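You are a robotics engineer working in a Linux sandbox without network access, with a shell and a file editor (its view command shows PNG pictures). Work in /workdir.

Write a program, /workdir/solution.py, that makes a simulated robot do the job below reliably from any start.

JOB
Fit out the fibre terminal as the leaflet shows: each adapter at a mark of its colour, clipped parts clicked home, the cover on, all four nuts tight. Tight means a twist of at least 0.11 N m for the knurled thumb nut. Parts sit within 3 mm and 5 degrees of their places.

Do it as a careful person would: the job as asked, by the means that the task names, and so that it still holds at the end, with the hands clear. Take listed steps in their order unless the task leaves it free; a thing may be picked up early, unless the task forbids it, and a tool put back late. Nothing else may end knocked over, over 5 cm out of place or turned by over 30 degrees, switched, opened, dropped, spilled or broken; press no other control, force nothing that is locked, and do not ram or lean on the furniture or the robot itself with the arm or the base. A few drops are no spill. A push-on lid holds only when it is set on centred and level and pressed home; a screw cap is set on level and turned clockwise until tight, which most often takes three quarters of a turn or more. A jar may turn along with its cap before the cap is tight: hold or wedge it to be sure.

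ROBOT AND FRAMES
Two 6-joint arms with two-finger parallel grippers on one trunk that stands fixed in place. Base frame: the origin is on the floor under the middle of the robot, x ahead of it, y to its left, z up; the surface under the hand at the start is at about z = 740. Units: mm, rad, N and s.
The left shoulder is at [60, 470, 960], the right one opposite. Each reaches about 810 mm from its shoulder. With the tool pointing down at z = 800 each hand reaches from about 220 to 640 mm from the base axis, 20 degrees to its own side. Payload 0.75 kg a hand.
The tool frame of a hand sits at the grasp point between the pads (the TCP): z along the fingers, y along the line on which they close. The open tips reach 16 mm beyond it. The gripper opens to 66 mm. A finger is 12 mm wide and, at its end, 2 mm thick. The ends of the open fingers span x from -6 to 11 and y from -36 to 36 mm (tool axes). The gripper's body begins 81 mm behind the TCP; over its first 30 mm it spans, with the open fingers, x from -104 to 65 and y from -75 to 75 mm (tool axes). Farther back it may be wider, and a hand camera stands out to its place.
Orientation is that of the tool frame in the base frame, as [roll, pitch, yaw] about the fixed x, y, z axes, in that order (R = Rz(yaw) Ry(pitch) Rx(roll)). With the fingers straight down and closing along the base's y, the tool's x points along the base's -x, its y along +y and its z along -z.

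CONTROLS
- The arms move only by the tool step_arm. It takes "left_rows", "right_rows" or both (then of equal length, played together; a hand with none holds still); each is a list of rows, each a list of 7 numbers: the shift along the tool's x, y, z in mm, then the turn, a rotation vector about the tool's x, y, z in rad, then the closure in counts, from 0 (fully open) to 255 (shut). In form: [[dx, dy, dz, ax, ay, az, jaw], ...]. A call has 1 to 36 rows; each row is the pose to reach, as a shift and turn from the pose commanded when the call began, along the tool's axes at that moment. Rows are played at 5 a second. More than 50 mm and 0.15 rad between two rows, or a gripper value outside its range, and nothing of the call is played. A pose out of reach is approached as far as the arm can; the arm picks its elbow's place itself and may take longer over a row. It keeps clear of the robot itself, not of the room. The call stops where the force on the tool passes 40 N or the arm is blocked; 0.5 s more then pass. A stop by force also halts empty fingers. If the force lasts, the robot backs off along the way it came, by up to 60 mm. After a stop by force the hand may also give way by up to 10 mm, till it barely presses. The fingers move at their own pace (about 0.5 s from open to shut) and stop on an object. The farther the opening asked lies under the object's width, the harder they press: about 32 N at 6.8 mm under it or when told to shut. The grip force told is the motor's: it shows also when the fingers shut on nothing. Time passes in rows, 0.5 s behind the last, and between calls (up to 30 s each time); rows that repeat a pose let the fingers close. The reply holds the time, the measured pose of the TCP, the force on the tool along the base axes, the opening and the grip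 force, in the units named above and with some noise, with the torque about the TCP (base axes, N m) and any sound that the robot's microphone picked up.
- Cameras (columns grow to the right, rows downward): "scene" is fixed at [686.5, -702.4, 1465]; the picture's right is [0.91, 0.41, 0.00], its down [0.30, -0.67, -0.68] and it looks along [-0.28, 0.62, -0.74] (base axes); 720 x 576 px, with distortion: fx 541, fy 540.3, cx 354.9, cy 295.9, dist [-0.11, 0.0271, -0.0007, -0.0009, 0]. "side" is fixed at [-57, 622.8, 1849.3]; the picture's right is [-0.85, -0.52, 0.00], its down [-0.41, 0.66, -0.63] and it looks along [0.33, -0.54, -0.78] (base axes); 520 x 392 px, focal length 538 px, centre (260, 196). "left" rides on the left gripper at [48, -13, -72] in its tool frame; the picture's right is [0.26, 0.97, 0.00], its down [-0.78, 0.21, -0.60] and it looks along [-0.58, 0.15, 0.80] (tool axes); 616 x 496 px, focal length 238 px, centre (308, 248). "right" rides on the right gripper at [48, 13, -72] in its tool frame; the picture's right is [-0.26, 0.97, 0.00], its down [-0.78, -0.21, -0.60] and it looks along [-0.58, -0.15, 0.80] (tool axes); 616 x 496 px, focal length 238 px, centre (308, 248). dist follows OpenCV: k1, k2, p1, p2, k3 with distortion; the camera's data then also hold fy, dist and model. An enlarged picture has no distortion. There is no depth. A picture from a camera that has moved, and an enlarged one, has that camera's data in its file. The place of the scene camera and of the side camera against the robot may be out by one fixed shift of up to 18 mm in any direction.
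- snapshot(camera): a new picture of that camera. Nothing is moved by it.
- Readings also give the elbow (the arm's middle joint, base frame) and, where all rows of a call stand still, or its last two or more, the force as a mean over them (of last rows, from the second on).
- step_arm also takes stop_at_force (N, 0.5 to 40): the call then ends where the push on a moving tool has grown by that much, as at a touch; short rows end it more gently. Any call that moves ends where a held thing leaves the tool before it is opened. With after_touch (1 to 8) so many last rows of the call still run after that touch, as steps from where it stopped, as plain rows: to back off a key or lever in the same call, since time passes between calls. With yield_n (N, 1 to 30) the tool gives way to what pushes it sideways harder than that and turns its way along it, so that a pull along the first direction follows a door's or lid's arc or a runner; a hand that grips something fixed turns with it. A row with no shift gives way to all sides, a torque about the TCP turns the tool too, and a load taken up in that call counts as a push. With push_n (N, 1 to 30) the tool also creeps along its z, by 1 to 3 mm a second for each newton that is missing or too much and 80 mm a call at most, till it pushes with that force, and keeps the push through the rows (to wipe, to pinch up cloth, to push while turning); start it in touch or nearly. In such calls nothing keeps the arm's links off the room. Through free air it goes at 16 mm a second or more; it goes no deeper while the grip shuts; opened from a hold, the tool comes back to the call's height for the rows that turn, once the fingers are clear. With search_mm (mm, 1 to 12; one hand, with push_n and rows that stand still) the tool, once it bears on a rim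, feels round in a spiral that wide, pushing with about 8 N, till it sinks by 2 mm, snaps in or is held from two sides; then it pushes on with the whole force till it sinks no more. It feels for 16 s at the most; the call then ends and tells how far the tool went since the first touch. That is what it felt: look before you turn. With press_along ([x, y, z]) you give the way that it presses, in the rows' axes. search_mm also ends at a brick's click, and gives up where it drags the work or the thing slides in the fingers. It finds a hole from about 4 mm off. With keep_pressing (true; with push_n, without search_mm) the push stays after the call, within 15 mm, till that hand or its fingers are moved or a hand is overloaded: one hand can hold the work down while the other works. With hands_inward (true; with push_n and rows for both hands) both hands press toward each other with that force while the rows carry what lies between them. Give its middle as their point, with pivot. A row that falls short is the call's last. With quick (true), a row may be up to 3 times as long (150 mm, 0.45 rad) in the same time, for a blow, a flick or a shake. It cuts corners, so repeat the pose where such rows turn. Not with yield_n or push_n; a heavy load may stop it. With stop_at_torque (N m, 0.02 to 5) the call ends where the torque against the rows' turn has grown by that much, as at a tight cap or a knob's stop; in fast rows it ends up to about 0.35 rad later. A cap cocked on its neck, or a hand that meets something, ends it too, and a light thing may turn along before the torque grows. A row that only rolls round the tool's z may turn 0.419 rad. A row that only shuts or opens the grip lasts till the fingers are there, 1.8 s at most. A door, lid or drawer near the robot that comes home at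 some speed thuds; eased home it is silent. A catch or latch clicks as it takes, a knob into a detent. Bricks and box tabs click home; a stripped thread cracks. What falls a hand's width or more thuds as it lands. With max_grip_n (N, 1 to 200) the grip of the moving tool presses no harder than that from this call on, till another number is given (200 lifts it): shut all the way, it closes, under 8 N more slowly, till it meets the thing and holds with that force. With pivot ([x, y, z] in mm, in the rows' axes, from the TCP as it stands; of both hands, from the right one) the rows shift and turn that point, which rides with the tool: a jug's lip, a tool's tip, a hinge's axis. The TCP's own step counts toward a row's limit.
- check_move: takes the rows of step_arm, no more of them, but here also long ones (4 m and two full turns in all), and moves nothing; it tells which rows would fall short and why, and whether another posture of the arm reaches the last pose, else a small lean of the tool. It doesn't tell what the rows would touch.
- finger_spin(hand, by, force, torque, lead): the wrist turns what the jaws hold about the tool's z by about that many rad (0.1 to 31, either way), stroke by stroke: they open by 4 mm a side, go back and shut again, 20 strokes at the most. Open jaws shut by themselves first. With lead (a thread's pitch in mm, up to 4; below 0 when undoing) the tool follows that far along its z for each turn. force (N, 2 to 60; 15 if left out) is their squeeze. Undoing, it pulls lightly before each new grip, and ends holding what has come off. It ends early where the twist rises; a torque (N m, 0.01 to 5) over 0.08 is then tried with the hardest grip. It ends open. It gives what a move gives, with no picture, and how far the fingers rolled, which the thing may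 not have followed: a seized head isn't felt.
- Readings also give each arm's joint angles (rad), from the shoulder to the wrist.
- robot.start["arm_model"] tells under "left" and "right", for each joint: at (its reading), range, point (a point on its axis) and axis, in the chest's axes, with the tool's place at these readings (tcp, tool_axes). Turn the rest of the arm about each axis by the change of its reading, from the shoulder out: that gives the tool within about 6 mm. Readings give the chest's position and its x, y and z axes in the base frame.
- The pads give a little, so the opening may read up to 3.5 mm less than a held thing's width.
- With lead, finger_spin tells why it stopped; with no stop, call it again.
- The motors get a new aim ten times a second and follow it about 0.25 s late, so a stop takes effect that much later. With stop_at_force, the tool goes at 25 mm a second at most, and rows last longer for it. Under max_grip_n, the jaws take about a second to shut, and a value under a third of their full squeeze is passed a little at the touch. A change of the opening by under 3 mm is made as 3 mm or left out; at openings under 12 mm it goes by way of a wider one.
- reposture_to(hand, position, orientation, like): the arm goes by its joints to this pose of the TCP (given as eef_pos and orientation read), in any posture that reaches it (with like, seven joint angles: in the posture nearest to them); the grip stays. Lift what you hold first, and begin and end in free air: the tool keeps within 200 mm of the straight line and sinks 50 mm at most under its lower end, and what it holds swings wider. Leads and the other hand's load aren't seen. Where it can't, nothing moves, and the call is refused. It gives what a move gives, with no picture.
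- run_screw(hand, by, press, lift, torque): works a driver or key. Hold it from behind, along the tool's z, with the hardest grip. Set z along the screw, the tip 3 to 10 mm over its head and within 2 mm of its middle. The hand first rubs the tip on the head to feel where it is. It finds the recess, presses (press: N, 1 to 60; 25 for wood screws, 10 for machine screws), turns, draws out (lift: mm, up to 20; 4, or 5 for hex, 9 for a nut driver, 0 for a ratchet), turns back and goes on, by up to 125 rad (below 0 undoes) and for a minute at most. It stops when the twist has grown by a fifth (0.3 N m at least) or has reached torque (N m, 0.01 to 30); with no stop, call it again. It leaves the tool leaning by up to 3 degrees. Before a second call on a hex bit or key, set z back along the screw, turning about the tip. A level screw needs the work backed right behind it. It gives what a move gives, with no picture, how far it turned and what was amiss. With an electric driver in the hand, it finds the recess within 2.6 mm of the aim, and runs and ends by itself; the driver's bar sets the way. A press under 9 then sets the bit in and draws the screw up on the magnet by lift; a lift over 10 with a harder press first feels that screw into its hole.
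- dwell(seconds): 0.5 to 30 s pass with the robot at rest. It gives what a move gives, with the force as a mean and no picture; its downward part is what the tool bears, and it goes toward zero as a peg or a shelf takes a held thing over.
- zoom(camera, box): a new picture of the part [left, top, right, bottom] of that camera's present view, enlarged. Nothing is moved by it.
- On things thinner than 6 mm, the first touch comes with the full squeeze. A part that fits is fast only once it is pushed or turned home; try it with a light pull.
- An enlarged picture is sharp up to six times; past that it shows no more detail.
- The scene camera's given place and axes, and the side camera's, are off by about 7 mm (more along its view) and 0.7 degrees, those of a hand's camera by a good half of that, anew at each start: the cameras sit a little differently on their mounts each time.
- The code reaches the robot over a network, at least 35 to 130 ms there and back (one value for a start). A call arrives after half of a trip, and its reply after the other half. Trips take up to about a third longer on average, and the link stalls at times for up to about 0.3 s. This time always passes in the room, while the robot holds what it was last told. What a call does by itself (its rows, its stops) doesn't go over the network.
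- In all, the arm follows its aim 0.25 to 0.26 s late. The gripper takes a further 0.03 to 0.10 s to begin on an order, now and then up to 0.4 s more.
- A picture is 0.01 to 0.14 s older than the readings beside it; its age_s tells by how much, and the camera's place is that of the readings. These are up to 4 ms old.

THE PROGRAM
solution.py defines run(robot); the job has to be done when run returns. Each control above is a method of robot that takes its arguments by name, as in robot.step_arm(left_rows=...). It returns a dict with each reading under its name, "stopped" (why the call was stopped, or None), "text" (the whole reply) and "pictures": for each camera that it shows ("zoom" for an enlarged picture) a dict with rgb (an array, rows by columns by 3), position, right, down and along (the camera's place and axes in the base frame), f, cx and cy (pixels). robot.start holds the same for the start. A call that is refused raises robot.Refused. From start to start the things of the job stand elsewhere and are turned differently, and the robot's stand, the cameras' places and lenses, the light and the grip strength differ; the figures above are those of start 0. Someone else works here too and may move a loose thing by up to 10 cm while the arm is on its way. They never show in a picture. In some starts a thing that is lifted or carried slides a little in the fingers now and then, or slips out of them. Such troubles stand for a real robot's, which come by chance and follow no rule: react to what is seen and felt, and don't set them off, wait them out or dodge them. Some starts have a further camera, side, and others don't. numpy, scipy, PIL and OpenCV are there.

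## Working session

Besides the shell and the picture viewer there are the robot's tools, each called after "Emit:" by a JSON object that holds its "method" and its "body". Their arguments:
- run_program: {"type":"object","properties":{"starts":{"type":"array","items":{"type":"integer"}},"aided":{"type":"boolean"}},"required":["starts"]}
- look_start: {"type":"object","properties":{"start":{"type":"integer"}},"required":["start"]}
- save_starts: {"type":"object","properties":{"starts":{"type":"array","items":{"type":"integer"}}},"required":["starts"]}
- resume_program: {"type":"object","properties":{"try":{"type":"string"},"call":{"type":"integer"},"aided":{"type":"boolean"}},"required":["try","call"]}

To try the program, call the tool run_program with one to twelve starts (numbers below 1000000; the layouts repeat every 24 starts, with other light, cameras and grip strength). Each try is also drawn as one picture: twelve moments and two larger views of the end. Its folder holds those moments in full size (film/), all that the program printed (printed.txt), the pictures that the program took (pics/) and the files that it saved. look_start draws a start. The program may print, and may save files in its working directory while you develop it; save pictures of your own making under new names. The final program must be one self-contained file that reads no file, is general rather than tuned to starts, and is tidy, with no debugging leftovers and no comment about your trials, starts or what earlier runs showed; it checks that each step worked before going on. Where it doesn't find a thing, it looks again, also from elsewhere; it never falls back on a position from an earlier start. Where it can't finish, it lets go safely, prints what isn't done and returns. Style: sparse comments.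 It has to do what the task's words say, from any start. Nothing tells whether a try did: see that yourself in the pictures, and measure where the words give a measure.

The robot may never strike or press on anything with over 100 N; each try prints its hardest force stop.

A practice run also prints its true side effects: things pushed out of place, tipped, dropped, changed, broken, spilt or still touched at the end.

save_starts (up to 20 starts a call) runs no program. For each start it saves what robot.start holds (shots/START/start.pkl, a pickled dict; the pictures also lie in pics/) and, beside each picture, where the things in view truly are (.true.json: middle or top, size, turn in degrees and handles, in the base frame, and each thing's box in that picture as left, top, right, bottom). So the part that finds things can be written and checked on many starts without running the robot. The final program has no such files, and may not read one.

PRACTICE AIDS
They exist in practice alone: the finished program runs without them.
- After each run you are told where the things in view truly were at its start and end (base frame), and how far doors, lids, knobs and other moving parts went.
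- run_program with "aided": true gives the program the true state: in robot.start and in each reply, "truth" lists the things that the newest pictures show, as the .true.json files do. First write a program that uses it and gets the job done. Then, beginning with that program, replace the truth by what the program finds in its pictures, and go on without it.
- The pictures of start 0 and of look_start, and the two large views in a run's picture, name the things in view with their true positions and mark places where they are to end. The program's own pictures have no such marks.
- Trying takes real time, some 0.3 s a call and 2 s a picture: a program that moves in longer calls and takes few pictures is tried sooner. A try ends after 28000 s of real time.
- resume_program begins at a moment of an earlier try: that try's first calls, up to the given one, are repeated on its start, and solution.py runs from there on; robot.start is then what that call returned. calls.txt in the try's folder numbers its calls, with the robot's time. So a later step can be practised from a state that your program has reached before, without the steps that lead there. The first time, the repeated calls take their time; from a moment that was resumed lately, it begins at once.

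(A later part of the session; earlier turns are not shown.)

```bash
cd /workdir; cat src/e_chain.py src/f_arm.py src/g_eye.py
```

```text
# ---------------------------------------------------------------- kinematics

JOINTS = [0, 1, 3, 4, 5, 6]
TOOL_AT_ZERO = np.array([[0., 0, 1], [0, 1, 0], [-1, 0, 0]])
DOWN = np.diag([-1., 1, -1])


def about(axis, angle):
    """Rotation matrices about x, y or z (0, 1, 2) for an array of angles."""
    angle = np.asarray(angle, float)
    i, j = (axis + 1) % 3, (axis + 2) % 3
    R = np.zeros(angle.shape + (3, 3))
    R[..., axis, axis] = 1
    R[..., i, i] = R[..., j, j] = np.cos(angle)
    R[..., j, i] = np.sin(angle)
    R[..., i, j] = -R[..., j, i]
    return R


class Chain:
    """Waist, shoulder, elbow and a spherical wrist, measured from the robot's arm model."""

    def __init__(self, model, height):
        P, at = np.array(model["point"])[JOINTS], np.array(model["at"])[JOINTS]
        axes, tcp = np.array(model["axis"])[JOINTS], np.array(model["tcp"])
        self.sign = np.sign([axes[0, 2], 1, 1, axes[3] @ (P[4] - P[2]), 1, axes[5] @ (tcp - P[4])])
        at = at * self.sign
        self.limits = np.sort(np.array(model["range"])[JOINTS].T * self.sign, 0) + [[0.01], [-0.01]]
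        self.shoulder = P[1] + Z * height
        upper = P[2] - P[1]
        self.upper, self.fore, self.hand = norm(upper), norm(P[4] - P[2]), norm(tcp - P[4])
        self.crook = np.arctan2(upper @ rot(Z * at[0])[:, 0], upper[2]) - at[1]

    def frames(self, q):
        """The tool's pose, and a point on each joint's axis with that axis, for one set of angles or a stack."""
        q = q.T
        waist = about(2, q[0])
        fore = waist @ about(1, q[1] + q[2] - PI / 2)
        rolled = fore @ about(0, q[3])
        hand = rolled @ about(1, q[4]) @ about(0, q[5])
        elbow = self.shoulder + (waist @ about(1, q[1] + self.crook))[..., 2] * self.upper
        wrist = elbow + fore[..., 0] * self.fore
        shoulder = self.shoulder + 0 * elbow
        points = np.array([shoulder, shoulder, elbow, wrist, wrist, wrist])
        axes = np.array([waist[..., 2], waist[..., 1], waist[..., 1], fore[..., 0], rolled[..., 1], hand[..., 0]])
        return poses(wrist + hand[..., 0] * self.hand, hand @ TOOL_AT_ZERO), points, axes

    def fk(self, q):
        return self.frames(q)[0]

    def jacobian(self, q, at=None):
        T, points, axes = self.frames(q)
        return np.vstack([np.cross(axes, (T[:3, 3] if at is None else at) - points).T, axes.T])

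    def ik(self, T):
        """Joint angles for one pose or a stack of them, elbow up; beyond reach the elbow is straight."""
        R = T[..., :3, :3]
        d = T[..., :3, 3] - R[..., 2] * self.hand - self.shoulder
        waist, out, up = np.arctan2(d[..., 1], d[..., 0]), np.hypot(d[..., 0], d[..., 1]), d[..., 2]
        a, b = self.upper, self.fore
        bend = np.arccos(np.clip((out ** 2 + up ** 2 - a * a - b * b) / (2 * a * b), -1, 1))
        lean = np.arctan2(out, up) - np.arctan2(b * np.sin(bend), a + b * np.cos(bend))
        M = np.swapaxes(about(2, waist) @ about(1, lean + bend - PI / 2), -1, -2) @ R @ TOOL_AT_ZERO.T
        return np.stack([waist, lean - self.crook, bend + self.crook, np.arctan2(M[..., 1, 0], -M[..., 2, 0]),
                         np.arccos(np.clip(M[..., 0, 0], -1, 1)), np.arctan2(M[..., 0, 1], M[..., 0, 2])], -1)


# ---------------------------------------------------------------- arms

STIFFNESS = np.array([43, 265, 227, 10, 37, 10.4]) * 1e3  # N mm / rad
TIP, OPEN, PAD_X = 16.3, 66.0, 3.3
TABLE = 740.0


def finger(opening, side, levels, margin=0.0):
    """Corners of a finger's tapering cross-section at some heights along the tool's z."""
    rows = []
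    for z in levels:
        back = TIP - z
        xs = (-1.6 - 0.362 * back - margin, 8.3 + 0.2 * back + margin)
        ys = (0.1 + 0.102 * back - margin, 1.4 + 0.435 * back + margin)
        rows += [(x, side * (opening / 2 + y), z + margin) for x in xs for y in ys]
    return np.array(rows)


def hand_hull():
    """Points on the shut fingers, and on the rest of the hand: rail, camera and the bulge opposite it."""
    fingers = []
    for z in (TIP, 14, 11, 7, 2, -4, -11, -19, -28, -38, -50):
        for side in (-1, 1):
            a, b, c, d = finger(0, side, (z,))
            fingers += [p + (q - p) * s for p, q in ((a, c), (b, d)) for s in np.linspace(0, 1, 4)]
    body = [(x, y, -81) for x in (-28, -14, 0, 14, 28) for y in range(-75, 76, 15)]
    lens = ((38, -60), (49, -60), (60, -60), (64, -72), (68, -85), (68, -100))
    bulge = ((-42, -81), (-57, -81), (-72, -81), (-88, -81), (-104, -81), (-104, -100), (-104, -125))
    body += [(x, y, z) for x, z in lens for y in range(-26, 27, 13)]
    body += [(x, y, z) for x, z in bulge for y in range(-32, 33, 16)]
    body += [(x, y, z) for x in (-35, 0, 35) for y in (-35, 0, 35) for z in (-115, -150, -200)]
    return np.array(fingers), np.array(body, float)


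FINGERS, BODY = hand_hull()
OPEN_HAND = np.vstack([FINGERS + np.sign(FINGERS[:, 1:2]) * Y * OPEN / 2, BODY])
PLATFORM_EDGE = np.array([165, 833])  # x and z of the front edge of the robot's platform


class Trouble(Exception):
    """A step did not work out; the caller looks again and tries anew."""


class Arm:
    """One soft arm. Poses are true ones: its motors' angles plus the offsets found by calibration."""

    def __init__(self, robot, name):
        self.robot, self.name = robot, name
        self.chain = Chain(robot.start["arm_model"][name], robot.start["chest position"][2])
        self.offset, self.trim = np.zeros(6), np.zeros(6)
        self.jaw, self.load, self.snaps = 0, 0.0, 0
        self.sightings, self.barred, self.drags = [], [], [0.13]
        self.take(robot.start)
        picture = robot.start["pictures"][name]
        self.focal, self.frame = picture["f"], np.array(picture["rgb"].shape[1::-1])
        self.told_mount = inv(self.chain.fk(self.motors)) @ camera_pose(picture)
        self.mount = self.told_mount
        self.aim, self.aim_known = self.motors + self.droop(), False

    def take(self, reply):
        get = lambda key: np.array(reply[self.name + "_" + key])
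        tick = rad(0.1)
        q = np.round(get("joint angles")[JOINTS] * self.chain.sign / tick) * tick
        T, weight = self.chain.fk(q), np.repeat([1 / 0.08, 1 / 0.0009], 3)
        R = Rotation.from_euler("xyz", get("orientation")).as_matrix()
        miss = np.r_[get("eef_pos") - T[:3, 3], rotvec(R @ T[:3, :3].T)] * weight
        J = self.chain.jacobian(q) * weight[:, None]
        self.motors = q + np.linalg.solve(J.T @ J + np.eye(6) / 0.0005 ** 2, J.T @ miss)
        self.force, self.torque = get("contact_force"), get("torque")
        self.opening, self.text = float(get("opening")), reply["text"]
        self.stop = str(reply.get("stopped") or "")
        self.snaps += "snap" in self.text

    @property
    def q(self):
        return self.motors + self.offset

    @property
    def tool(self):
        return self.chain.fk(self.q)

    @property
    def twist(self):
        """The torque with which the wrist turns the tool clockwise."""
        return -self.torque @ self.chain.fk(self.motors)[:3, 2]

    def leeway(self, q):
        """How far the robot believes the hand to be from its platform, for a stack of joint angles."""
        T = self.chain.fk(q - self.offset)[:, :3:2]
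        P = OPEN_HAND @ np.swapaxes(T[..., :3], 1, 2) + T[:, None, :, 3]
        return norm(np.maximum(P - PLATFORM_EDGE, 0), axis=2).min(1)

    def droop(self, q=None):
        """How far the commands have to lead the joints to bear the arm's weight."""
        T, points, axes = self.chain.frames(self.q if q is None else q)
        weights = ((2, (points[1] + points[2]) / 2, 17.0), (3, (points[2] + points[3]) / 2, 3.0),
                   (6, apply(T, (-5, 0, -130)), 5.2), (6, T[:3, 3], self.load))
        torque = np.zeros(6)
        for joints, at, newtons in weights:
            torque[:joints] += (axes * np.cross(at - points, Z * newtons)).sum(1)[:joints]
        return torque / STIFFNESS

    def friction(self, q=None):
        return np.array([5.3, 3 + 520 * abs(self.droop(q)[1]), 6, 2.5, 2.5, 5]) * 1e-3

    def command(self, q, way=0.0):
        """What to tell the motors so that the joints, moving that way, stop at q."""
        return q - self.offset + self.droop(q) + self.trim + self.friction(q) * way

    def play(self, aims, jaw=None, **options):
        """Sends the motors through these joint angles; returns whether all rows were played."""
        if jaw is not None:
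            self.jaw = int(np.clip(round(255 * (1 - jaw / OPEN)), 0, 255))
        if not self.aim_known:
            self.anchor()
        steps = [self.aim]
        for aim in np.clip(aims, *self.chain.limits):
            last, count = steps[-1], 0
            while True:
                count += 1
                between = [last + (aim - last) * k / count for k in range(count + 1)]
                poses = [self.chain.fk(q) for q in between]
                gaps = np.array([gap(a, b) for a, b in zip(poses, poses[1:])])
                rolling = not (aim - last)[:5].any()
                if norm(gaps[:, :3], axis=1).max() < 48 and norm(gaps[:, 3:], axis=1).max() < (0.4 if rolling else 0.145):
                    break
            steps += between[1:]
        steps = steps[1:]
        while steps:
            origin, count = self.chain.fk(self.aim), 0
            while count < min(len(steps), 36) and np.abs(steps[count] - self.aim)[[0, 3, 4, 5]].sum() < 2.9:
                count += 1
            rows = [gap(origin, self.chain.fk(q)).tolist() + [self.jaw] for q in steps[:count]]
            reply = self.robot.step_arm(**{self.name + "_rows": rows}, **options)
            self.take(reply)
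            barred = "short" in self.text or "would meet" in self.text
            if barred or reply["stopped"]:
                self.barred += [self.q] * barred
                self.aim, self.aim_known = self.command(self.q), False
                return False
            self.aim, steps = steps[count - 1], steps[count:]
        return True

    def anchor(self):
        """Makes the commanded pose a known one again, in free air."""
        aim = np.clip(self.command(self.q), *self.chain.limits)
        T = self.chain.fk(aim)
        self.take(self.robot.reposture_to(
            hand=self.name, position=T[:3, 3].tolist(),
            orientation=Rotation.from_matrix(T[:3, :3]).as_euler("xyz").tolist(),
            like=np.insert(aim * self.chain.sign, 2, 0).tolist()))
        self.aim, self.aim_known = aim, True

    def glide(self, path, jaw=None, rest=True, **options):
        """Follows joint angles, with each joint's friction taken up ahead of the motion and let go at its end."""
        path = [self.q] + list(path)
        ways = [np.clip((b - a) / 0.002, -1, 1) for a, b in zip(path, path[1:])]
        aims = [self.command(path[0], 0.7 * ways[0])] + [self.command(q, way) for q, way in zip(path[1:], ways)]
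        return self.play(aims + ([aims[-1], self.command(path[-1])] if rest else []), jaw, **options)

    def stay(self, rows=1, jaw=None):
        return self.play([self.aim] * rows, jaw)

    def lead(self, force, q=None):
        """The lead of the commands with which the fingertips push with that force."""
        q = self.q if q is None else q
        return self.chain.jacobian(q, apply(self.chain.fk(q), Z * TIP))[:3].T @ force / STIFFNESS

    def line(self, T, step=30.0):
        start = self.tool
        d = gap(start, T)
        count = int(max(norm(d[:3]) / step, norm(d[3:]) / 0.13)) + 1
        return [self.chain.ik(nudge(start, d * k / count)) for k in range(1, count + 1)]

    def slide(self, T, step=30.0, jaw=None, **options):
        return self.glide(self.line(T, step), jaw, **options)

    def settle_over(self, T, points, tolerance, tries):
        """Comes down on T until these points of the tool land over their places; returns the aim that does it."""
        aim = T
        for attempt in range(tries):
            if not self.glide([self.chain.ik(shifted(aim, Z * h)) for h in (7, 7, 3.5, 0)]):
                raise Trouble("the arm was stopped on its way down")
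            miss = apply(self.tool, points) - apply(T, points)
            SAY("   dry", gap(T, self.tool) * [1, 1, 1, 57, 57, 57])
            if norm(miss[:, :2], axis=1).max() < tolerance:
                break
            aim = nudge(aim, (0.9 if attempt == 0 else 0.6) * gap(self.tool, T) * [1, 1, 1, 0, 0, 1])
        return aim


def camera_pose(picture):
    u, _, v = np.linalg.svd(np.c_[picture["right"], picture["down"], picture["along"]])
    return pose(picture["position"], u @ v)


def within_reach(q):
    """Whether joint angles (one set or a stack) keep clear of the limits and of the arm's singular postures."""
    return ((np.abs(q[..., 0]) < 2.0) & (q[..., 1] > -1.3) & (q[..., 1] < 1.19) & (q[..., 2] > 0.62) & (q[..., 2] < 2.75)
            & (np.abs(q[..., 3]) < 1.5) & (q[..., 4] > 0.35) & (q[..., 4] < 2.08) & (np.abs(q[..., 5]) < 2.92))


# ---------------------------------------------------------------- hand cameras

class Sight(View):
    """A hand camera's picture, with the fingers masked."""

    def __init__(self, arm, picture):
        super().__init__(picture)
        self.motors = arm.chain.ik(camera_pose(picture) @ inv(arm.told_mount))
        self.opening = arm.opening
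        self.place(arm)

    def place(self, arm):
        self.tool = arm.chain.fk(self.motors + arm.offset)
        self.camera = self.tool @ arm.mount
        self.eye = self.camera[:3, 3]
        blind = np.zeros(self.rgb.shape[:2], np.uint8)
        for side in (-1, 1):
            for levels in ((TIP, -45), (-45, -55, -65, -75, -85)):
                C = apply(inv(arm.mount), finger(self.opening, side, levels, 0.5))
                cv2.fillConvexPoly(blind, cv2.convexHull(self.project(C[C[:, 2] > 5]).astype(np.int32)), 1)
        self.blind, self.slopes = cv2.dilate(blind, np.ones((3, 3))) > 0, {}

    def pixels(self, P):
        return self.project(apply(inv(self.camera), P))

    def ground(self, uv, z):
        rays = self.rays(uv) @ self.camera[:3, :3].T
        return self.eye + rays * (z - self.eye[2]) / np.minimum(rays[..., 2:], -1e-3)


def snapshot(arm):
    return Sight(arm, arm.robot.snapshot(camera=arm.name)["pictures"][arm.name])


def close_up(arm, point, radius):
    """An enlarged picture of a ball round a point, or None where that is out of view."""
    C, size = apply(inv(arm.tool @ arm.mount), point), arm.frame
    middle = C[:2] / max(C[2], 1) * arm.focal + size / 2
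    if (middle < 0).any() or (middle > size).any():
        return None
    half = np.clip(radius * arm.focal * norm(C) / C[2] ** 2 / size[1], 1 / 12, 0.5) * size
    middle = np.clip(middle, half, size - half)
    box = np.r_[np.ceil(middle - half), np.floor(middle + half)].astype(int).tolist()
    return Sight(arm, arm.robot.zoom(camera=arm.name, box=box)["pictures"]["zoom"])


def viewpoint(arm, point, distance, R, ahead=0.1):
    """The tool pose with orientation R whose camera sees the point clear of the fingers."""
    return pose(point - R @ (arm.mount[:3, 3] + distance * unit([-ahead, -0.003 * arm.mount[1, 3], 1])), R)


def leaning(yaw, tilt=0.0, towards=0.0):
    """Tool orientation: turned by yaw from the start's, the fingers then swung out of the vertical towards a heading."""
    return rot(np.array([np.sin(towards), -np.cos(towards), 0]) * tilt) @ rot(Z * yaw) @ DOWN


def shell_candidates(view, table):
    """Poses suggested by pale patches of the shell's size."""
    light = cv2.GaussianBlur(view.rgb.astype(np.float32), (0, 0), 1.2)[..., :2].mean(2)
    grid = np.stack(np.meshgrid(*map(np.arange, view.size)), -1)
    P = view.ground(grid, table + 14)
    bench = (np.abs(P[..., 0] - 430) < 260) & (np.abs(P[..., 1]) < 480) & ~view.blind
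    found = []
    for ratio in (1.3, 1.18, 1.45) if bench.sum() > 2000 else ():
        pale = (light > ratio * np.median(light[bench])) & bench
        pale = cv2.morphologyEx(pale.astype(np.uint8), cv2.MORPH_CLOSE, np.ones((5, 5)))
        count, labels = cv2.connectedComponents(cv2.morphologyEx(pale, cv2.MORPH_OPEN, np.ones((9, 9))))
        for k in range(1, count):
            middle, (a, b), turn = cv2.minAreaRect(P[labels == k, :2].astype(np.float32))
            if 160 < max(a, b) < 275 and 100 < min(a, b) < 185:
                W = flat(*middle, table, rad(turn) + (b > a) * PI / 2)
                if all(norm(W[:3, 3] - V[:3, 3]) > 8 for V in found):
                    found += [W, W @ turned(Z, PI)]
    return found


def fit_shell(view, W, things=((SHELL, HERE),), others=(), widths=(2.5, 6, 12)):
    """The best fit of the shell round a guess, searching ever wider until one is convincing."""
    edges = lambda T: Edges(view, things, T, others, floor=HERE)
    start = inv(view.camera) @ W
    best = Fit(start)
    for width in widths:
        T = hunt(edges, start, SHELL.centre, ((width, 2, 0.025, 2.2),), int(500 * width))
        T = hunt(edges, T, SHELL.centre, ((2, 1.5, 0.02, 1.8), (1.2, 1, 0.01, 1.2)))
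        best = max(best, refine([edges(T)], T, T, spread(20, 5), (3, 1.5, 0.8)), key=lambda fit: fit.support)
        if best.support > 0.77:
            break
    return best


class FingerEdges(Edges):
    """The outlines of the fingers' ends, for a tool at T in the camera's frame."""

    def __init__(self, view, T):
        self.view, P, D = view, [], []
        for side in (-1, 1):
            corners = finger(view.opening, side, (TIP, -15))
            ring = cv2.convexHull(view.project(apply(T, corners)).astype(np.float32), returnPoints=False)[:, 0]
            for i, j in zip(ring, np.roll(ring, -1)):
                if min(i, j) < 4 and i ^ j in (1, 2, 4):
                    s = np.linspace(0.1, 0.9, int(norm(corners[j] - corners[i]) / 1.2) + 1)
                    P.append(corners[i] + s[:, None] * (corners[j] - corners[i]))
                    D.append(np.tile(unit(corners[j] - corners[i]), (len(s), 1)))
        self.P, self.D = np.vstack(P), np.vstack(D)
        self.change, self.weight = -np.ones_like(self.P), np.ones(len(self.P))
        self.sure = self.weight > 0


def fit_fingers(arm, sight):
    """Where the tool lies in its camera's frame."""
    view = View(dict(rgb=sight.rgb, f=sight.f, cx=sight.c[0] + 0.5, cy=sight.c[1] + 0.5))
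    view.opening, told = sight.opening, inv(arm.told_mount)
    stages = ((4, 0, 0.05, 2.5), (1.5, 0, 0.02, 1.0), (0.5, 0, 0.01, 0.4))
    T = hunt(lambda T: FingerEdges(view, T), told, Z * TIP, stages)
    return refine([FingerEdges(view, T)], T, told, spread(8, 0.4), (1.5, 0.8, 0.5))


def adjoint(T):
    """Maps a nudge of a frame to the same motion as a nudge of the frame at T in it."""
    R, p = T[:3, :3], T[:3, 3]
    return np.block([[R.T, R.T @ np.cross(p, np.eye(3))], [np.zeros((3, 3)), R.T]])


def calibrate(arms, W):
    """Joint offsets and camera mounts that best explain the arms' sightings of the shell; returns its pose."""
    play = np.diag(np.r_[0.15, 0.15, 0.15, rad([0.12, 0.12, 0.08])] ** 2)
    root = lambda covariance: np.linalg.cholesky(inv(covariance)).T
    rows = []
    for k, arm in enumerate(arms):
        for motors, T, info in arm.sightings:
            A = np.eye(6) if motors is None else adjoint(arm.mount @ T)
            rows.append((k, motors, T, root(inv(info + spread(20, 5)) + A @ play @ A.T)))
    sigma = np.r_[100, 100, 2, 1, np.tile(np.r_[rad([1, 0.5, 0.5, 3, 1, 3]), 4, 4, 6, rad([0.4, 0.4, 0.4])], len(arms))]
    W = flat(W[0, 3], W[1, 3], TABLE, heading(W[:, 0]))

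    def misses(x):
        shell, own = W @ flat(*x[:4]), x[4:].reshape(-1, 2, 6)
        to_camera = [inv(nudge(arm.told_mount, d[1])) for arm, d in zip(arms, own)]
        return np.array([L @ gap(T, to_camera[k] if motors is None else
                                 to_camera[k] @ inv(arms[k].chain.fk(motors + own[k, 0])) @ shell)
                         for k, motors, T, L in rows])

    x = np.r_[np.zeros(4), np.ravel([(arm.offset, gap(arm.told_mount, arm.mount)) for arm in arms])]
    for scale in (40, 20, 8, 4, 4):
        miss = misses(x)
        trust = 1 / np.sqrt(1 + (norm(miss, axis=1, keepdims=True) / scale) ** 2)
        J = np.array([((misses(x + d) - miss) * trust).ravel() for d in np.diag(sigma) * 1e-4]).T / 1e-4
        x = x - sigma * np.linalg.solve(J.T @ J + np.eye(len(x)), J.T @ (miss * trust).ravel() + x / sigma)
    for arm, (offset, mount) in zip(arms, x[4:].reshape(-1, 2, 6)):
        arm.offset, arm.mount = offset, nudge(arm.told_mount, mount)
    return W @ flat(*x[:4]), norm(misses(x), axis=1)
```

```bash
cd /workdir; cat src/h_bench.py src/i_plan.py
```

```text
# ---------------------------------------------------------------- the bench

ON_SIDE = [rot(X * PI / 2), rot(-X * PI / 2)]


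class Kind:
    """A sort of part: its look, the point where it is pinched, and the axis across which it is held for fitting."""

    def __init__(self, name, shape, count, pinch, across, clicks=True, alike=False, bulk=None, weight=0.0, spans=None, ends=0):
        self.name, self.shape, self.count, self.clicks, self.weight = name, shape, count, clicks, weight
        self.pinch, self.across, self.round = np.array(pinch, float), across, across is None
        self.alike = alike  # looks much the same upside down
        self.guided = np.array([(-ends, 0, 0), (ends, 0, 0)], float)
        self.bulk = bulk or shape
        self.spans = np.array(spans or shape.size, float)
        self.radius = norm(self.bulk.size) / 2
        lo, hi = self.bulk.centre - self.bulk.size / 2, self.bulk.centre + self.bulk.size / 2
        grid = np.stack(np.meshgrid(*(np.linspace(a, b, int((b - a) / 14) + 2) for a, b in zip(lo, hi))), -1).reshape(-1, 3)
        if not len(self.bulk.lo):
            grid[:, :2] *= np.minimum(hi[0] / np.maximum(norm(grid[:, :2], axis=1, keepdims=True), 1e-6), 1)
        self.hull = grid

    def resting(self, R, x, y):
        """The pose on the table with that orientation and the middle over x, y."""
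        middle = R @ self.bulk.centre
        return pose((x - middle[0], y - middle[1], TABLE - (self.hull @ R[2]).min()), R)

    def upended(self, T):
        return T @ pose(self.bulk.centre) @ turned(X, PI) @ pose(-self.bulk.centre)


COVER_BULK = Shape([(x, x + 10, y, y + 8, 0, 18, GLASS) for x in range(-100, 100, 10) for y in range(-68, 68, 8)]
                   + painted(both([(100, 120, -9, 9, 0, 18)]) + [(-32, 32, -8, 8, 0, 33.4)], WHITE))
shell_kind = Kind("shell", SHELL, 1, (PINS[0], 20, 10), None, weight=1.5, spans=(12, 12, 99))
spool = Kind("spool", SPOOL, 2, (0, 0, 14.5), None)
splitter = Kind("splitter", SPLITTER, 1, (0, 0, 10.5), 1, alike=True, ends=28)
blue_adapter, green_adapter = (Kind(name + " adapter", adapter_shape(colour, 0.45), 3, (0, 0, 5.3), 1, alike=True,
                                    bulk=adapter_shape(colour, 0), spans=(21, 27.3, 10))
                               for name, colour in (("blue", BLUE), ("green", GREEN)))
grommet = Kind("grommet", GROMMET, 2, (0, 0, 8), 1, alike=True)
clamp = Kind("clamp", CLAMP, 1, (0, 0, 5), 1, clicks=False, alike=True, ends=26)
nut = Kind("nut", NUT, 4, (0, 0, 11), None, clicks=False)
deck = Kind("deck", DECK, 1, (0, 0, 5.5), 1, clicks=False, ends=43)
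holder = Kind("holder", HOLDER, 2, (0, 0, 12), 1)
cover = Kind("cover", COVER, 1, (0, 0, 25), 1, clicks=False, bulk=COVER_BULK, weight=1.0, spans=(99, 16, 99), ends=111)
LOOSE = (spool, splitter, blue_adapter, green_adapter, grommet, clamp, nut, deck, holder, cover)


class Part:
    """A perched part lies on or against something, not flat on the table."""

    def __init__(self, kind, T, perched=False):
        self.kind, self.T, self.perched, self.lost = kind, T, perched, False

    @property
    def middle(self):
        return apply(self.T, self.kind.bulk.centre)


class Site:
    """A part's place in the shell; entry is how far above it the part first meets what guides it."""

    def __init__(self, kind, at, entry):
        self.kind, self.at, self.entry = kind, pose(at), entry
        self.filled, self.tight, self.done, self.turn = False, False, False, 0.0


def leaflet_steps(colours):
    deck_top = 15.65 + 3.6
    return ([Site(spool, (x, -10, 4), 14.3) for x in POSTS] + [Site(splitter, (46, -29, 4), 5.8)]
            + [Site(kind, (x, -63.5, 11.3), 10.7) for kind, x in zip(colours, SLOTS)]
            + [Site(grommet, (x, 66.5, 7.1), 14.9) for x in NOTCHES] + [Site(clamp, (-57, 38, 12), 14)]
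            + [Site(nut, (x, 38, 20), 6.0) for x in CLAMP_STUDS] + [Site(deck, (44, 20, 15.65), 10)]
            + [Site(holder, (44 + x, 20, deck_top), 4.8) for x in (-19, 19)] + [Site(cover, (0, 0, 22), 12.6)]
            + [Site(nut, (x, 0, 40), 7.3) for x in COVER_STUDS])


MAP_CORNER, MAP_SIZE = np.array([0.0, -800.0]), (1600, 900)
PLATFORM_X, PLATFORM_TOP = PLATFORM_EDGE + (7, 3)
METERS_X, METERS_TOP = 470, TABLE + 88  # instruments stand at the back, to the left of the parts


def cells(P):
    """Columns and rows of points in the 1 mm maps."""
    i = np.clip(np.round(P[..., :2] - MAP_CORNER), 0, np.array(MAP_SIZE[::-1]) - 1).astype(np.int32)
    return i[..., ::-1]


def look_up(chart, P):
    i = cells(P)
    return chart[i[..., 1], i[..., 0]]


def disc(radius):
    return cv2.getStructuringElement(cv2.MORPH_ELLIPSE, (2 * radius + 1,) * 2)


def solids(shape):
    """The corner points of each of a shape's solids."""
    boxes = [np.array([[x, y, z] for x in (a[0], b[0]) for y in (a[1], b[1]) for z in (a[2], b[2])])
             for a, b in zip(shape.lo, shape.hi)]
    ring = np.arange(12) * PI / 6
    return boxes + [np.array([[x + r * np.cos(a), y + r * np.sin(a), z] for a in ring for z in (z0, z1)])
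                    for x, y, r, z0, z1, _ in shape.cyl]


class Relief:
    """Heights of all that the hands must keep clear of, and the room left for setting things down.

    whim shuffles the choice among good grips, so that one that has failed is not tried for ever."""

    def __init__(self, ground, usable, parts, whim=0.0):
        heights, self.whim = ground.copy(), whim
        blocks = [apply(part.T, P) for part in parts for P in solids(part.kind.bulk)]
        for P in sorted(blocks, key=lambda P: P[:, 2].max()):
            cv2.fillConvexPoly(heights, cv2.convexHull(cells(P).copy()), float(P[:, 2].max()))
        heights = np.maximum(heights, ground)
        self.fine = cv2.dilate(heights, disc(1))
        self.coarse = cv2.dilate(heights, disc(8)) + 3
        meters = self.coarse[METERS_X:, MAP_SIZE[0] - usable.any(0)[::-1].argmax() + 23:]
        meters[:] = np.maximum(meters, METERS_TOP)
        self.room = cv2.distanceTransform((heights < TABLE + 1).astype(np.uint8), cv2.DIST_L2, 3) * usable

    def clearance(self, tools, opening, held=None):
        """The least height of the hand, and of points that it holds, over the relief, for a stack of tool poses."""
        R, p = np.swapaxes(tools[:, :3, :3], 1, 2), tools[:, None, :3, 3]
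        apart = np.sign(FINGERS[:, 1:2]) * tools[:, None, :3, 1] * np.reshape(opening, (-1, 1, 1)) / 2
        body = BODY if held is None else np.vstack([BODY, held])
        return np.minimum(*((P[..., 2] - look_up(chart, P)).min(1)
                            for P, chart in ((FINGERS @ R + p + apart, self.fine), (body @ R + p, self.coarse))))


# ---------------------------------------------------------------- planning grips and moves

def levelled(kind, T):
    """The resting pose on the table that is nearest to T."""
    R = T[:3, :3]
    k = np.abs(R[2]).argmax()
    aside = kind.round and abs(R[2, 2]) < 0.7
    now, up = (R[:, 2], unit(R[:, 2] * [1, 1, 0])) if aside else (R[:, k], Z * np.sign(R[2, k]))
    return kind.resting(rot(unit(np.cross(now, up)) * angle_between(now, up)) @ R, *apply(T, kind.bulk.centre)[:2])


def lies_flat(kind, T, height=2.5, tilt=7):
    rest = levelled(kind, T)
    return apply(T, kind.bulk.centre)[2] < apply(rest, kind.bulk.centre)[2] + height and norm(gap(T, rest)[3:]) < rad(tilt)


def strain(arm, tools):
    """A cost of reaching tool poses: small in the middle of the arm's range, infinite beyond it."""
    q = arm.chain.ik(tools)
    over = lambda value, width: np.maximum(value / width, 0) ** 2
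    cost = (over(1.0 - q[..., 2], 0.4) + over(q[..., 1] - 1.1, 0.12) + over(0.7 - q[..., 4], 0.3)
            + over(q[..., 4] - 1.85, 0.3) + over(np.abs(q[..., 3]) - 0.7, 0.8) + over(np.abs(q[..., 5]) - 1.9, 1.6))
    cost[~within_reach(q)] = np.inf
    near = np.isfinite(cost) & (tools[:, 0, 3] < 360)
    leeway = arm.leeway(q[near])
    cost[near] += np.where(leeway > 11.5, over(24 - leeway, 11), np.inf)
    for barred in arm.barred:
        away = (q - barred) ** 2 @ (1, 1, 1, 1, 1, 0.3)
        cost += np.where(away > 0.005, 3 * np.exp(-away / 0.1), np.inf)
    return cost


def combos(*values):
    return [v.ravel() for v in np.meshgrid(*map(np.asarray, values), indexing="ij")]


def cross_ways(kind, T):
    """The level directions across which a part can be gripped: heading, width, and its length the other way."""
    R = T[:3, :3]
    if kind.round and abs(R[2, 2]) > 0.7:
        return [(a, kind.spans[0], 0) for a in np.arange(12) * PI / 12]
    if kind.round:
        return [(heading(R[:, 2]) + PI / 2, kind.spans[0], 0), (heading(R[:, 2]), kind.spans[2], 0)]
    level = np.argsort(np.abs(R[2]))[:2]
    return [(heading(R[:, i]), kind.spans[i], min(kind.spans[j], 70)) for i, j in (level, level[::-1]) if kind.spans[i] < 58]


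class Grips:
    """Tool poses that grip a part, with the jaws' openings, the widths gripped and their costs."""

    def __init__(self, tools, opening, width, tilt, cost):
        self.tools, self.opening, self.width, self.tilt, self.cost = tools, opening, width, tilt, cost

    def __len__(self):
        return len(self.cost)

    def __getitem__(self, i):
        return Grips(self.tools[i], self.opening[i], self.width[i], self.tilt[i], self.cost[i])

    def feasible(self, arm, relief):
        """Those that the arm can take without touching anything, best first."""
        cost = self.cost + strain(arm, self.tools) + relief.whim * CHANCE.random(len(self))
        grips = Grips(self.tools, self.opening, self.width, self.tilt, cost)[np.isfinite(cost)]
        if len(grips):
            clear = relief.clearance(grips.tools, grips.opening)
            roomy = relief.clearance(grips.tools, grips.opening + 5)
            grips.cost = np.where(clear > 0.3, grips.cost + 0.5 * (roomy < 0.3), np.inf)
        order = np.argsort(grips.cost)
        return grips[order[np.isfinite(grips.cost[order])]]


def grips_on(kind, T, ways, tilts=(0,), rolls=(0,), skews=(0,), shifts=(0,), lifts=(0,), pad=PAD_X):
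    """Grips across the given ways: tilted about the closing line, rolled, askew, shifted along the part or higher up."""
    way, side, tilt, roll, skew, shift, lift, gap_each = combos(range(len(ways)), (0, PI), rad(tilts), rad(rolls),
                                                                rad(skews), shifts, lifts, (8, 4.5, 2.5))
    floor, slant = 1.2, np.sqrt(max(1 - np.max(T[2, :3] ** 2), 0)) * kind.spans.min()
    angle, width, length = np.array(ways)[way].T
    R = about(2, angle + side + skew - PI / 2) @ DOWN @ about(1, tilt) @ about(0, roll)
    pinch = apply(T, kind.pinch if T[2, 2] > 0.9 else kind.bulk.centre)
    along = np.c_[-np.sin(angle), np.cos(angle), 0 * angle] * (shift * np.maximum(length - 24, 0) / 2)[:, None]
    tools = poses(pinch + along + lift[:, None] * Z - R @ np.array([pad, 0, TIP - 3.5]), R)
    opening = np.minimum(width / np.cos(skew) + 12 * np.abs(np.tan(skew)) + slant + 2 * gap_each, OPEN)
    lowest = (tools[:, 2, 3] + R[:, 2, 2] * TIP + np.minimum(R[:, 2, 0] * -1.6, R[:, 2, 0] * 8.3)
              - np.abs(R[:, 2, 1]) * (opening / 2 + 1.4))
    tools[:, 2, 3] += np.maximum(TABLE + floor - lowest, 0)
    top = apply(T, kind.hull)[:, 2].max()
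    higher_tip = np.maximum(lowest, TABLE + floor) + np.abs(R[:, 2, 1]) * (opening + width) / 2
    cost = ((tilt / 0.55) ** 2 + (roll / 0.2) ** 2 + (skew / 0.25) ** 2 + np.abs(shift) + 2.5 / gap_each
            + 0.01 * width + lift / 2.5)
    keep = (higher_tip < top - 2) & ((length > 24) | (shift == 0))
    return Grips(tools, opening, width, tilt, cost)[keep]


def fitting_grips(kind, T):
    """The upright grips with which a part goes into the shell."""
    ways = cross_ways(kind, T) if kind.round else [(heading(T[:3, kind.across]), kind.spans[kind.across], 0)]
    return grips_on(kind, T, ways, pad=1.0 if kind is nut else PAD_X)


def carrying_grips(kind, T):
    if kind is cover and not lies_flat(kind, T):
        return grips_on(kind, T, cross_ways(kind, T), (0, 12, -12, 24, -24), rolls=(0, 8, -8, 16, -16, 24, -24), lifts=(0, 2.5, 5))
    if kind in (shell_kind, cover):
        return grips_on(kind, T, cross_ways(kind, T), tilts=(0, 8, -8, 16, -16, 24, -24))
    crooked = {} if kind.round else dict(rolls=(0, 12, -12), skews=(0, 18, -18), shifts=(0, 1, -1))
    if not lies_flat(kind, T):
        return grips_on(kind, T, cross_ways(kind, T), (0, 14, -14, 28, -28, -40), lifts=(0, 2.5, 5), **crooked)
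    return grips_on(kind, T, cross_ways(kind, T), (0, 12, -12, 24, -24, 33, -33, 40, -40, -45, -49), **crooked)


def site_tools(site, W):
    """The tool poses in which a part can be held when it sits at its site."""
    kind, T = site.kind, W @ site.at
    ways = [(heading(T[:3, 1]), kind.spans[1], 0)]
    if kind is nut:
        ways = [(heading(T[:3, 1]) + a, kind.spans[1], 0) for a in np.arange(4) * PI / 4]
    return grips_on(kind, T, ways).tools[::3]


def fitters(arms, site, W, limits=(1.3, 3.0)):
    """The arms that reach a site with ease, or else those that just do."""
    efforts = [strain(arm, site_tools(site, W)).min() for arm in arms]
    limit = next((limit for limit in limits if min(efforts) < limit), 0)
    return [arm for arm, effort in zip(arms, efforts) if effort < limit]


class Move:
    """Picking a part up and setting it down elsewhere, where it comes to rest at T."""

    def __init__(self, arm, grip, release, T, cost):
        self.arm, self.grip, self.release, self.T, self.cost = arm, grip, release, T, cost


SPOTS = np.stack(combos(np.arange(200, 640, 12.0), np.arange(-520, 420, 12.0)), -1)
RESIDUE = rad(14)


def set_downs(arm, kind, grips, T, after, relief, wish, limit):
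    """Moves with one of the grips that leave the part turned by after (one rotation for each grip), or that about z."""
    spots = SPOTS[(look_up(relief.room, SPOTS) > kind.bulk.size.min() / 2 + 6) & np.isfinite(wish(SPOTS))]
    rng, found = np.random.default_rng(len(spots) + int(10 * relief.whim)), []
    for k in range(len(grips) if len(spots) else 0):
        grip, (tipped, settled) = grips[k], after(grips[k])
        spot, yaw = spots[rng.integers(len(spots), size=1500)], rng.uniform(-PI, PI, 1500)
        turn = poses(np.c_[spot, 0 * yaw], about(2, yaw))
        rest = kind.resting(settled @ T[:3, :3], 0, 0)
        tools = turn @ kind.resting(tipped @ T[:3, :3], 0, 0) @ inv(T) @ grip.tools
        tools[:, 2, 3] += 0.5
        cost = grip.cost + strain(arm, tools) + wish(spot) + 0.1 * np.abs(yaw) + norm(spot - T[:2, 3], axis=1) / 600
        cost += relief.whim * rng.random(1500)
        best = np.argsort(cost)[:min(np.isfinite(cost).sum(), 400)]
        if len(best):
            foot = apply(rest, kind.hull) @ np.swapaxes(turn[best, :3, :3], 1, 2) + turn[best, None, :3, 3]
            room = look_up(relief.room, foot).min(1)
            free = (room > 6) & (relief.clearance(tools[best], grip.width + 12) > 0.3)
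            total = np.where(free, cost[best] + 2 * np.maximum(1 - room / 24, 0), np.inf)
            found += [Move(arm, grip, tools[best[i]], turn[best[i]] @ rest, total[i])
                      for i in np.argsort(total)[:limit] if free[i]]
    return found


def varied(grips, count):
    """The best grips that differ in their leaning."""
    chosen = []
    for k, tool in enumerate(grips.tools):
        if len(chosen) < count and all(np.abs(tool[:3, :3] - grips.tools[j, :3, :3]).max() > 0.19 for j in chosen):
            chosen.append(k)
    return grips[np.array(chosen, int)]


def carries(arm, kind, T, around, without, wish, limit=2):
    grips = varied(carrying_grips(kind, T).feasible(arm, around), 12)
    return set_downs(arm, kind, grips, T, lambda grip: (np.eye(3), np.eye(3)), without, wish, limit)


def tippings(arm, kind, T, around, without, wish, limit=2):
    """Moves that tip a part over by a quarter turn towards standing; it drops the last bit by itself."""
    top = T[:3, 2]
    ways = [way for way in cross_ways(kind, T) if abs(np.cos(way[0]) * top[0] + np.sin(way[0]) * top[1]) < 0.3 and way[2] < 30]
    if abs(top[2]) > 0.7 and not kind.round:
        ways = ways[:1] if len(ways) < 2 else [max(ways, key=lambda way: abs(np.cos(way[0] - heading(T[:3, 0]))))]
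    if not ways:
        return []
    grips = grips_on(kind, T, ways, tilts=(-38, -43, -47, 30, 35), skews=(0,))
    if abs(top[2]) < 0.7:
        grips = grips[grips.tools[:, :3, 2] @ top < 0]

    def after(grip):
        axis = -np.sign(grip.tilt) * grip.tools[:3, 1]
        return rot(axis * (PI / 2 - RESIDUE)), rot(axis * PI / 2)

    return set_downs(arm, kind, varied(grips.feasible(arm, around), 4), T, after, without, wish, limit)


def near_shoulders(arms, avoid=None):
    """A wish for spots that are well within the reach of one of these arms."""
    def wish(spots):
        r = np.min([norm(spots - arm.chain.shoulder[:2], axis=1) for arm in arms], 0)
        cost = (np.maximum(r - 480, 0) / 90) ** 2 + (np.maximum(285 - spots[:, 0], 0) / 40) ** 2
        return cost if avoid is None else np.where(avoid(spots), np.inf, cost)
    return wish


def dragging(arm, part, own, without, usable):
    """The best move that draws a part into more room under the shut fingertips, if there is one."""
    yaw, tilt, dx, dy = combos(np.arange(12) * PI / 6, rad((0, 15, -15, 30, -30)), (-3, 0, 3), (-3, 0, 3))
    R = about(2, yaw) @ DOWN @ about(1, tilt)
    tools = poses(part.middle + np.c_[dx, dy, 0 * dx] - R @ np.array([PAD_X, 0, TIP]), R)
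    tools[:, 2, 3] -= own.clearance(tools, 0)
    touches = Grips(tools, 0 * yaw, 0 * yaw, tilt, (tilt / 0.4) ** 2 + np.hypot(dx, dy) / 6).feasible(arm, without)[:60]
    hull, best = apply(part.T, part.kind.hull), None
    crowded = cv2.GaussianBlur(((without.fine > hull[:, 2].min() + 3) | (usable == 0)).astype(np.float32), (0, 0), 7)
    for way in 28 * about(2, np.arange(16 if len(touches) else 0) * PI / 8)[:, 0]:
        steps = np.linspace(0.25, 1, 4)[:, None] * way
        passed = [poses(touches.tools[:, :3, 3] + step, touches.tools[:, :3, :3]) for step in steps]
        cost = (touches.cost + strain(arm, passed[-1]) + 20 * look_up(crowded, hull + steps[:, None]).mean()
                + near_shoulders([arm])((part.middle + way)[None, :2]) + without.whim * CHANCE.random() / 4)
        cost[np.min([without.clearance(at, 0) for at in passed], 0) < 0.3] = np.inf
        k = cost.argmin()
        if cost[k] < (best.cost if best else np.inf):
            best = Move(arm, touches[k], passed[-1][k], shifted(part.T, way), cost[k])
    return best


class Planner:
    """Finds the few moves that bring a part upright to where a fitting arm can take it."""

    def __init__(self, arms, relief_with, kind):
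        self.arms, self.relief_with, self.kind = arms, relief_with, kind
        self.without = relief_with(None)

    def take(self, T, takers):
        """The best arm and grip for fitting the part that lies at T, if any."""
        if T[2, 2] < 0.9:
            return None
        around = self.relief_with(T)
        options = [(arm, fitting_grips(self.kind, T).feasible(arm, around)) for arm in takers]
        options = [(arm, grips[0]) for arm, grips in options if len(grips)]
        return min(options, key=lambda option: option[1].cost, default=None)

    def moves(self, T, takers, tip):
        around, wish = self.relief_with(T), near_shoulders(takers)
        found = [move for arm in self.arms
                 for move in (tippings if tip else carries)(arm, self.kind, T, around, self.without, wish)]
        return sorted(found, key=lambda move: move.cost)

    def route(self, T, takers, depth):
        """A list of that many moves after which the part can be taken, or None."""
        if depth == 0:
            return [] if self.take(T, takers) else None
        quarters = 0 if T[2, 2] > 0.9 else 1 if abs(T[2, 2]) < 0.7 else 2
        options = self.moves(T, takers if depth == 1 else self.arms, True)[:6] if 0 < quarters <= depth else []
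        if quarters < depth:
            options += self.moves(T, takers, False)[:(12, 8, 4, 3)[depth - 1]]
        for move in options:
            rest = self.route(move.T, takers, depth - 1)
            if rest is not None:
                return [move] + rest
        return None


def shell_distance(points, spots, yaws):
    """How far points lie outside the shell, for each of its poses."""
    d = points[None, :, :2] - spots[:, None]
    cos, sin = np.cos(yaws)[:, None], np.sin(yaws)[:, None]
    x, y = np.abs(d[..., 0] * cos + d[..., 1] * sin), np.abs(d[..., 1] * cos - d[..., 0] * sin)
    return np.minimum(np.hypot(np.maximum(x - 100, 0), np.maximum(y - 69, 0)), np.hypot(np.maximum(x - 113, 0), y) - 8)


def swept_distance(points, W, spots, yaws):
    """The same along the shell's straight way from W to each pose."""
    yaw = heading(W[:, 0])
    return np.min([shell_distance(points, W[:2, 3] + s * (spots - W[:2, 3]), yaw + s * (yaws - yaw))
                   for s in (0.25, 0.5, 0.75, 1)], 0)


def shell_places(arms, W, sites, parts, usable):
    """Poses to drag the shell to so that every site is in reach, with the parts in the way, easiest first."""
    dx, dy, turn = combos(np.arange(-200, 101, 10.0), np.arange(-200, 201, 10.0), rad(np.arange(-90, 91, 7.5)))
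    spots, yaws = W[:2, 3] + np.c_[dx, dy], heading(W[:, 0]) + turn
    place = lambda P: P @ np.swapaxes(about(2, yaws), 1, 2)[..., :2] + spots[:, None]
    at = place(np.array([site.at[:3, 3] for site in sites]))
    reach = np.min([norm(at - arm.chain.shoulder[:2], axis=2) for arm in arms], 0)
    cost = ((np.maximum(reach.max(1) - 550, 0) / 22) ** 2 + (np.maximum(300 - at[..., 0].min(1), 0) / 40) ** 2
            + np.hypot(dx, dy) / 250 + 0.5 * np.abs(turn) + 0.7 * ((dx != 0) | (dy != 0) | (turn != 0)))
    rim = np.array([(x, y, 0) for x in (-95, 0, 95) for y in (-63, 63)] + [(x, 0, 0) for x in COVER_STUDS])
    good = (reach.max(1) < 582) & (at[..., 0].min(1) > 250) & look_up(usable, place(rim)).all(1)
    for part in parts:
        if part.kind is cover:
            shoulder = min((arm.chain.shoulder for arm in arms), key=lambda p: norm(p - part.middle))
            good &= norm(spots - shoulder[:2], axis=1) < 578
    spots, yaws, cost = spots[good], yaws[good], cost[good]
    moved = (norm(spots - W[:2, 3], axis=1) > 1) | (np.abs(yaws - heading(W[:, 0])) > 0.01)
    blocked = []
    for part in parts:
        foot = np.unique(np.round(apply(part.T, part.kind.hull)[:, :2] / 4) * 4, axis=0)
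        blocked.append(moved & (swept_distance(foot, W, spots, yaws).min(1) < 10))
        cost = cost + blocked[-1] * {cover: 8, deck: 1.6}.get(part.kind, 1)
    return [(flat(*spots[k], TABLE, yaws[k]), [part for part, b in zip(parts, blocked) if b[k]])
            for k in np.argsort(cost)[:200]]
```

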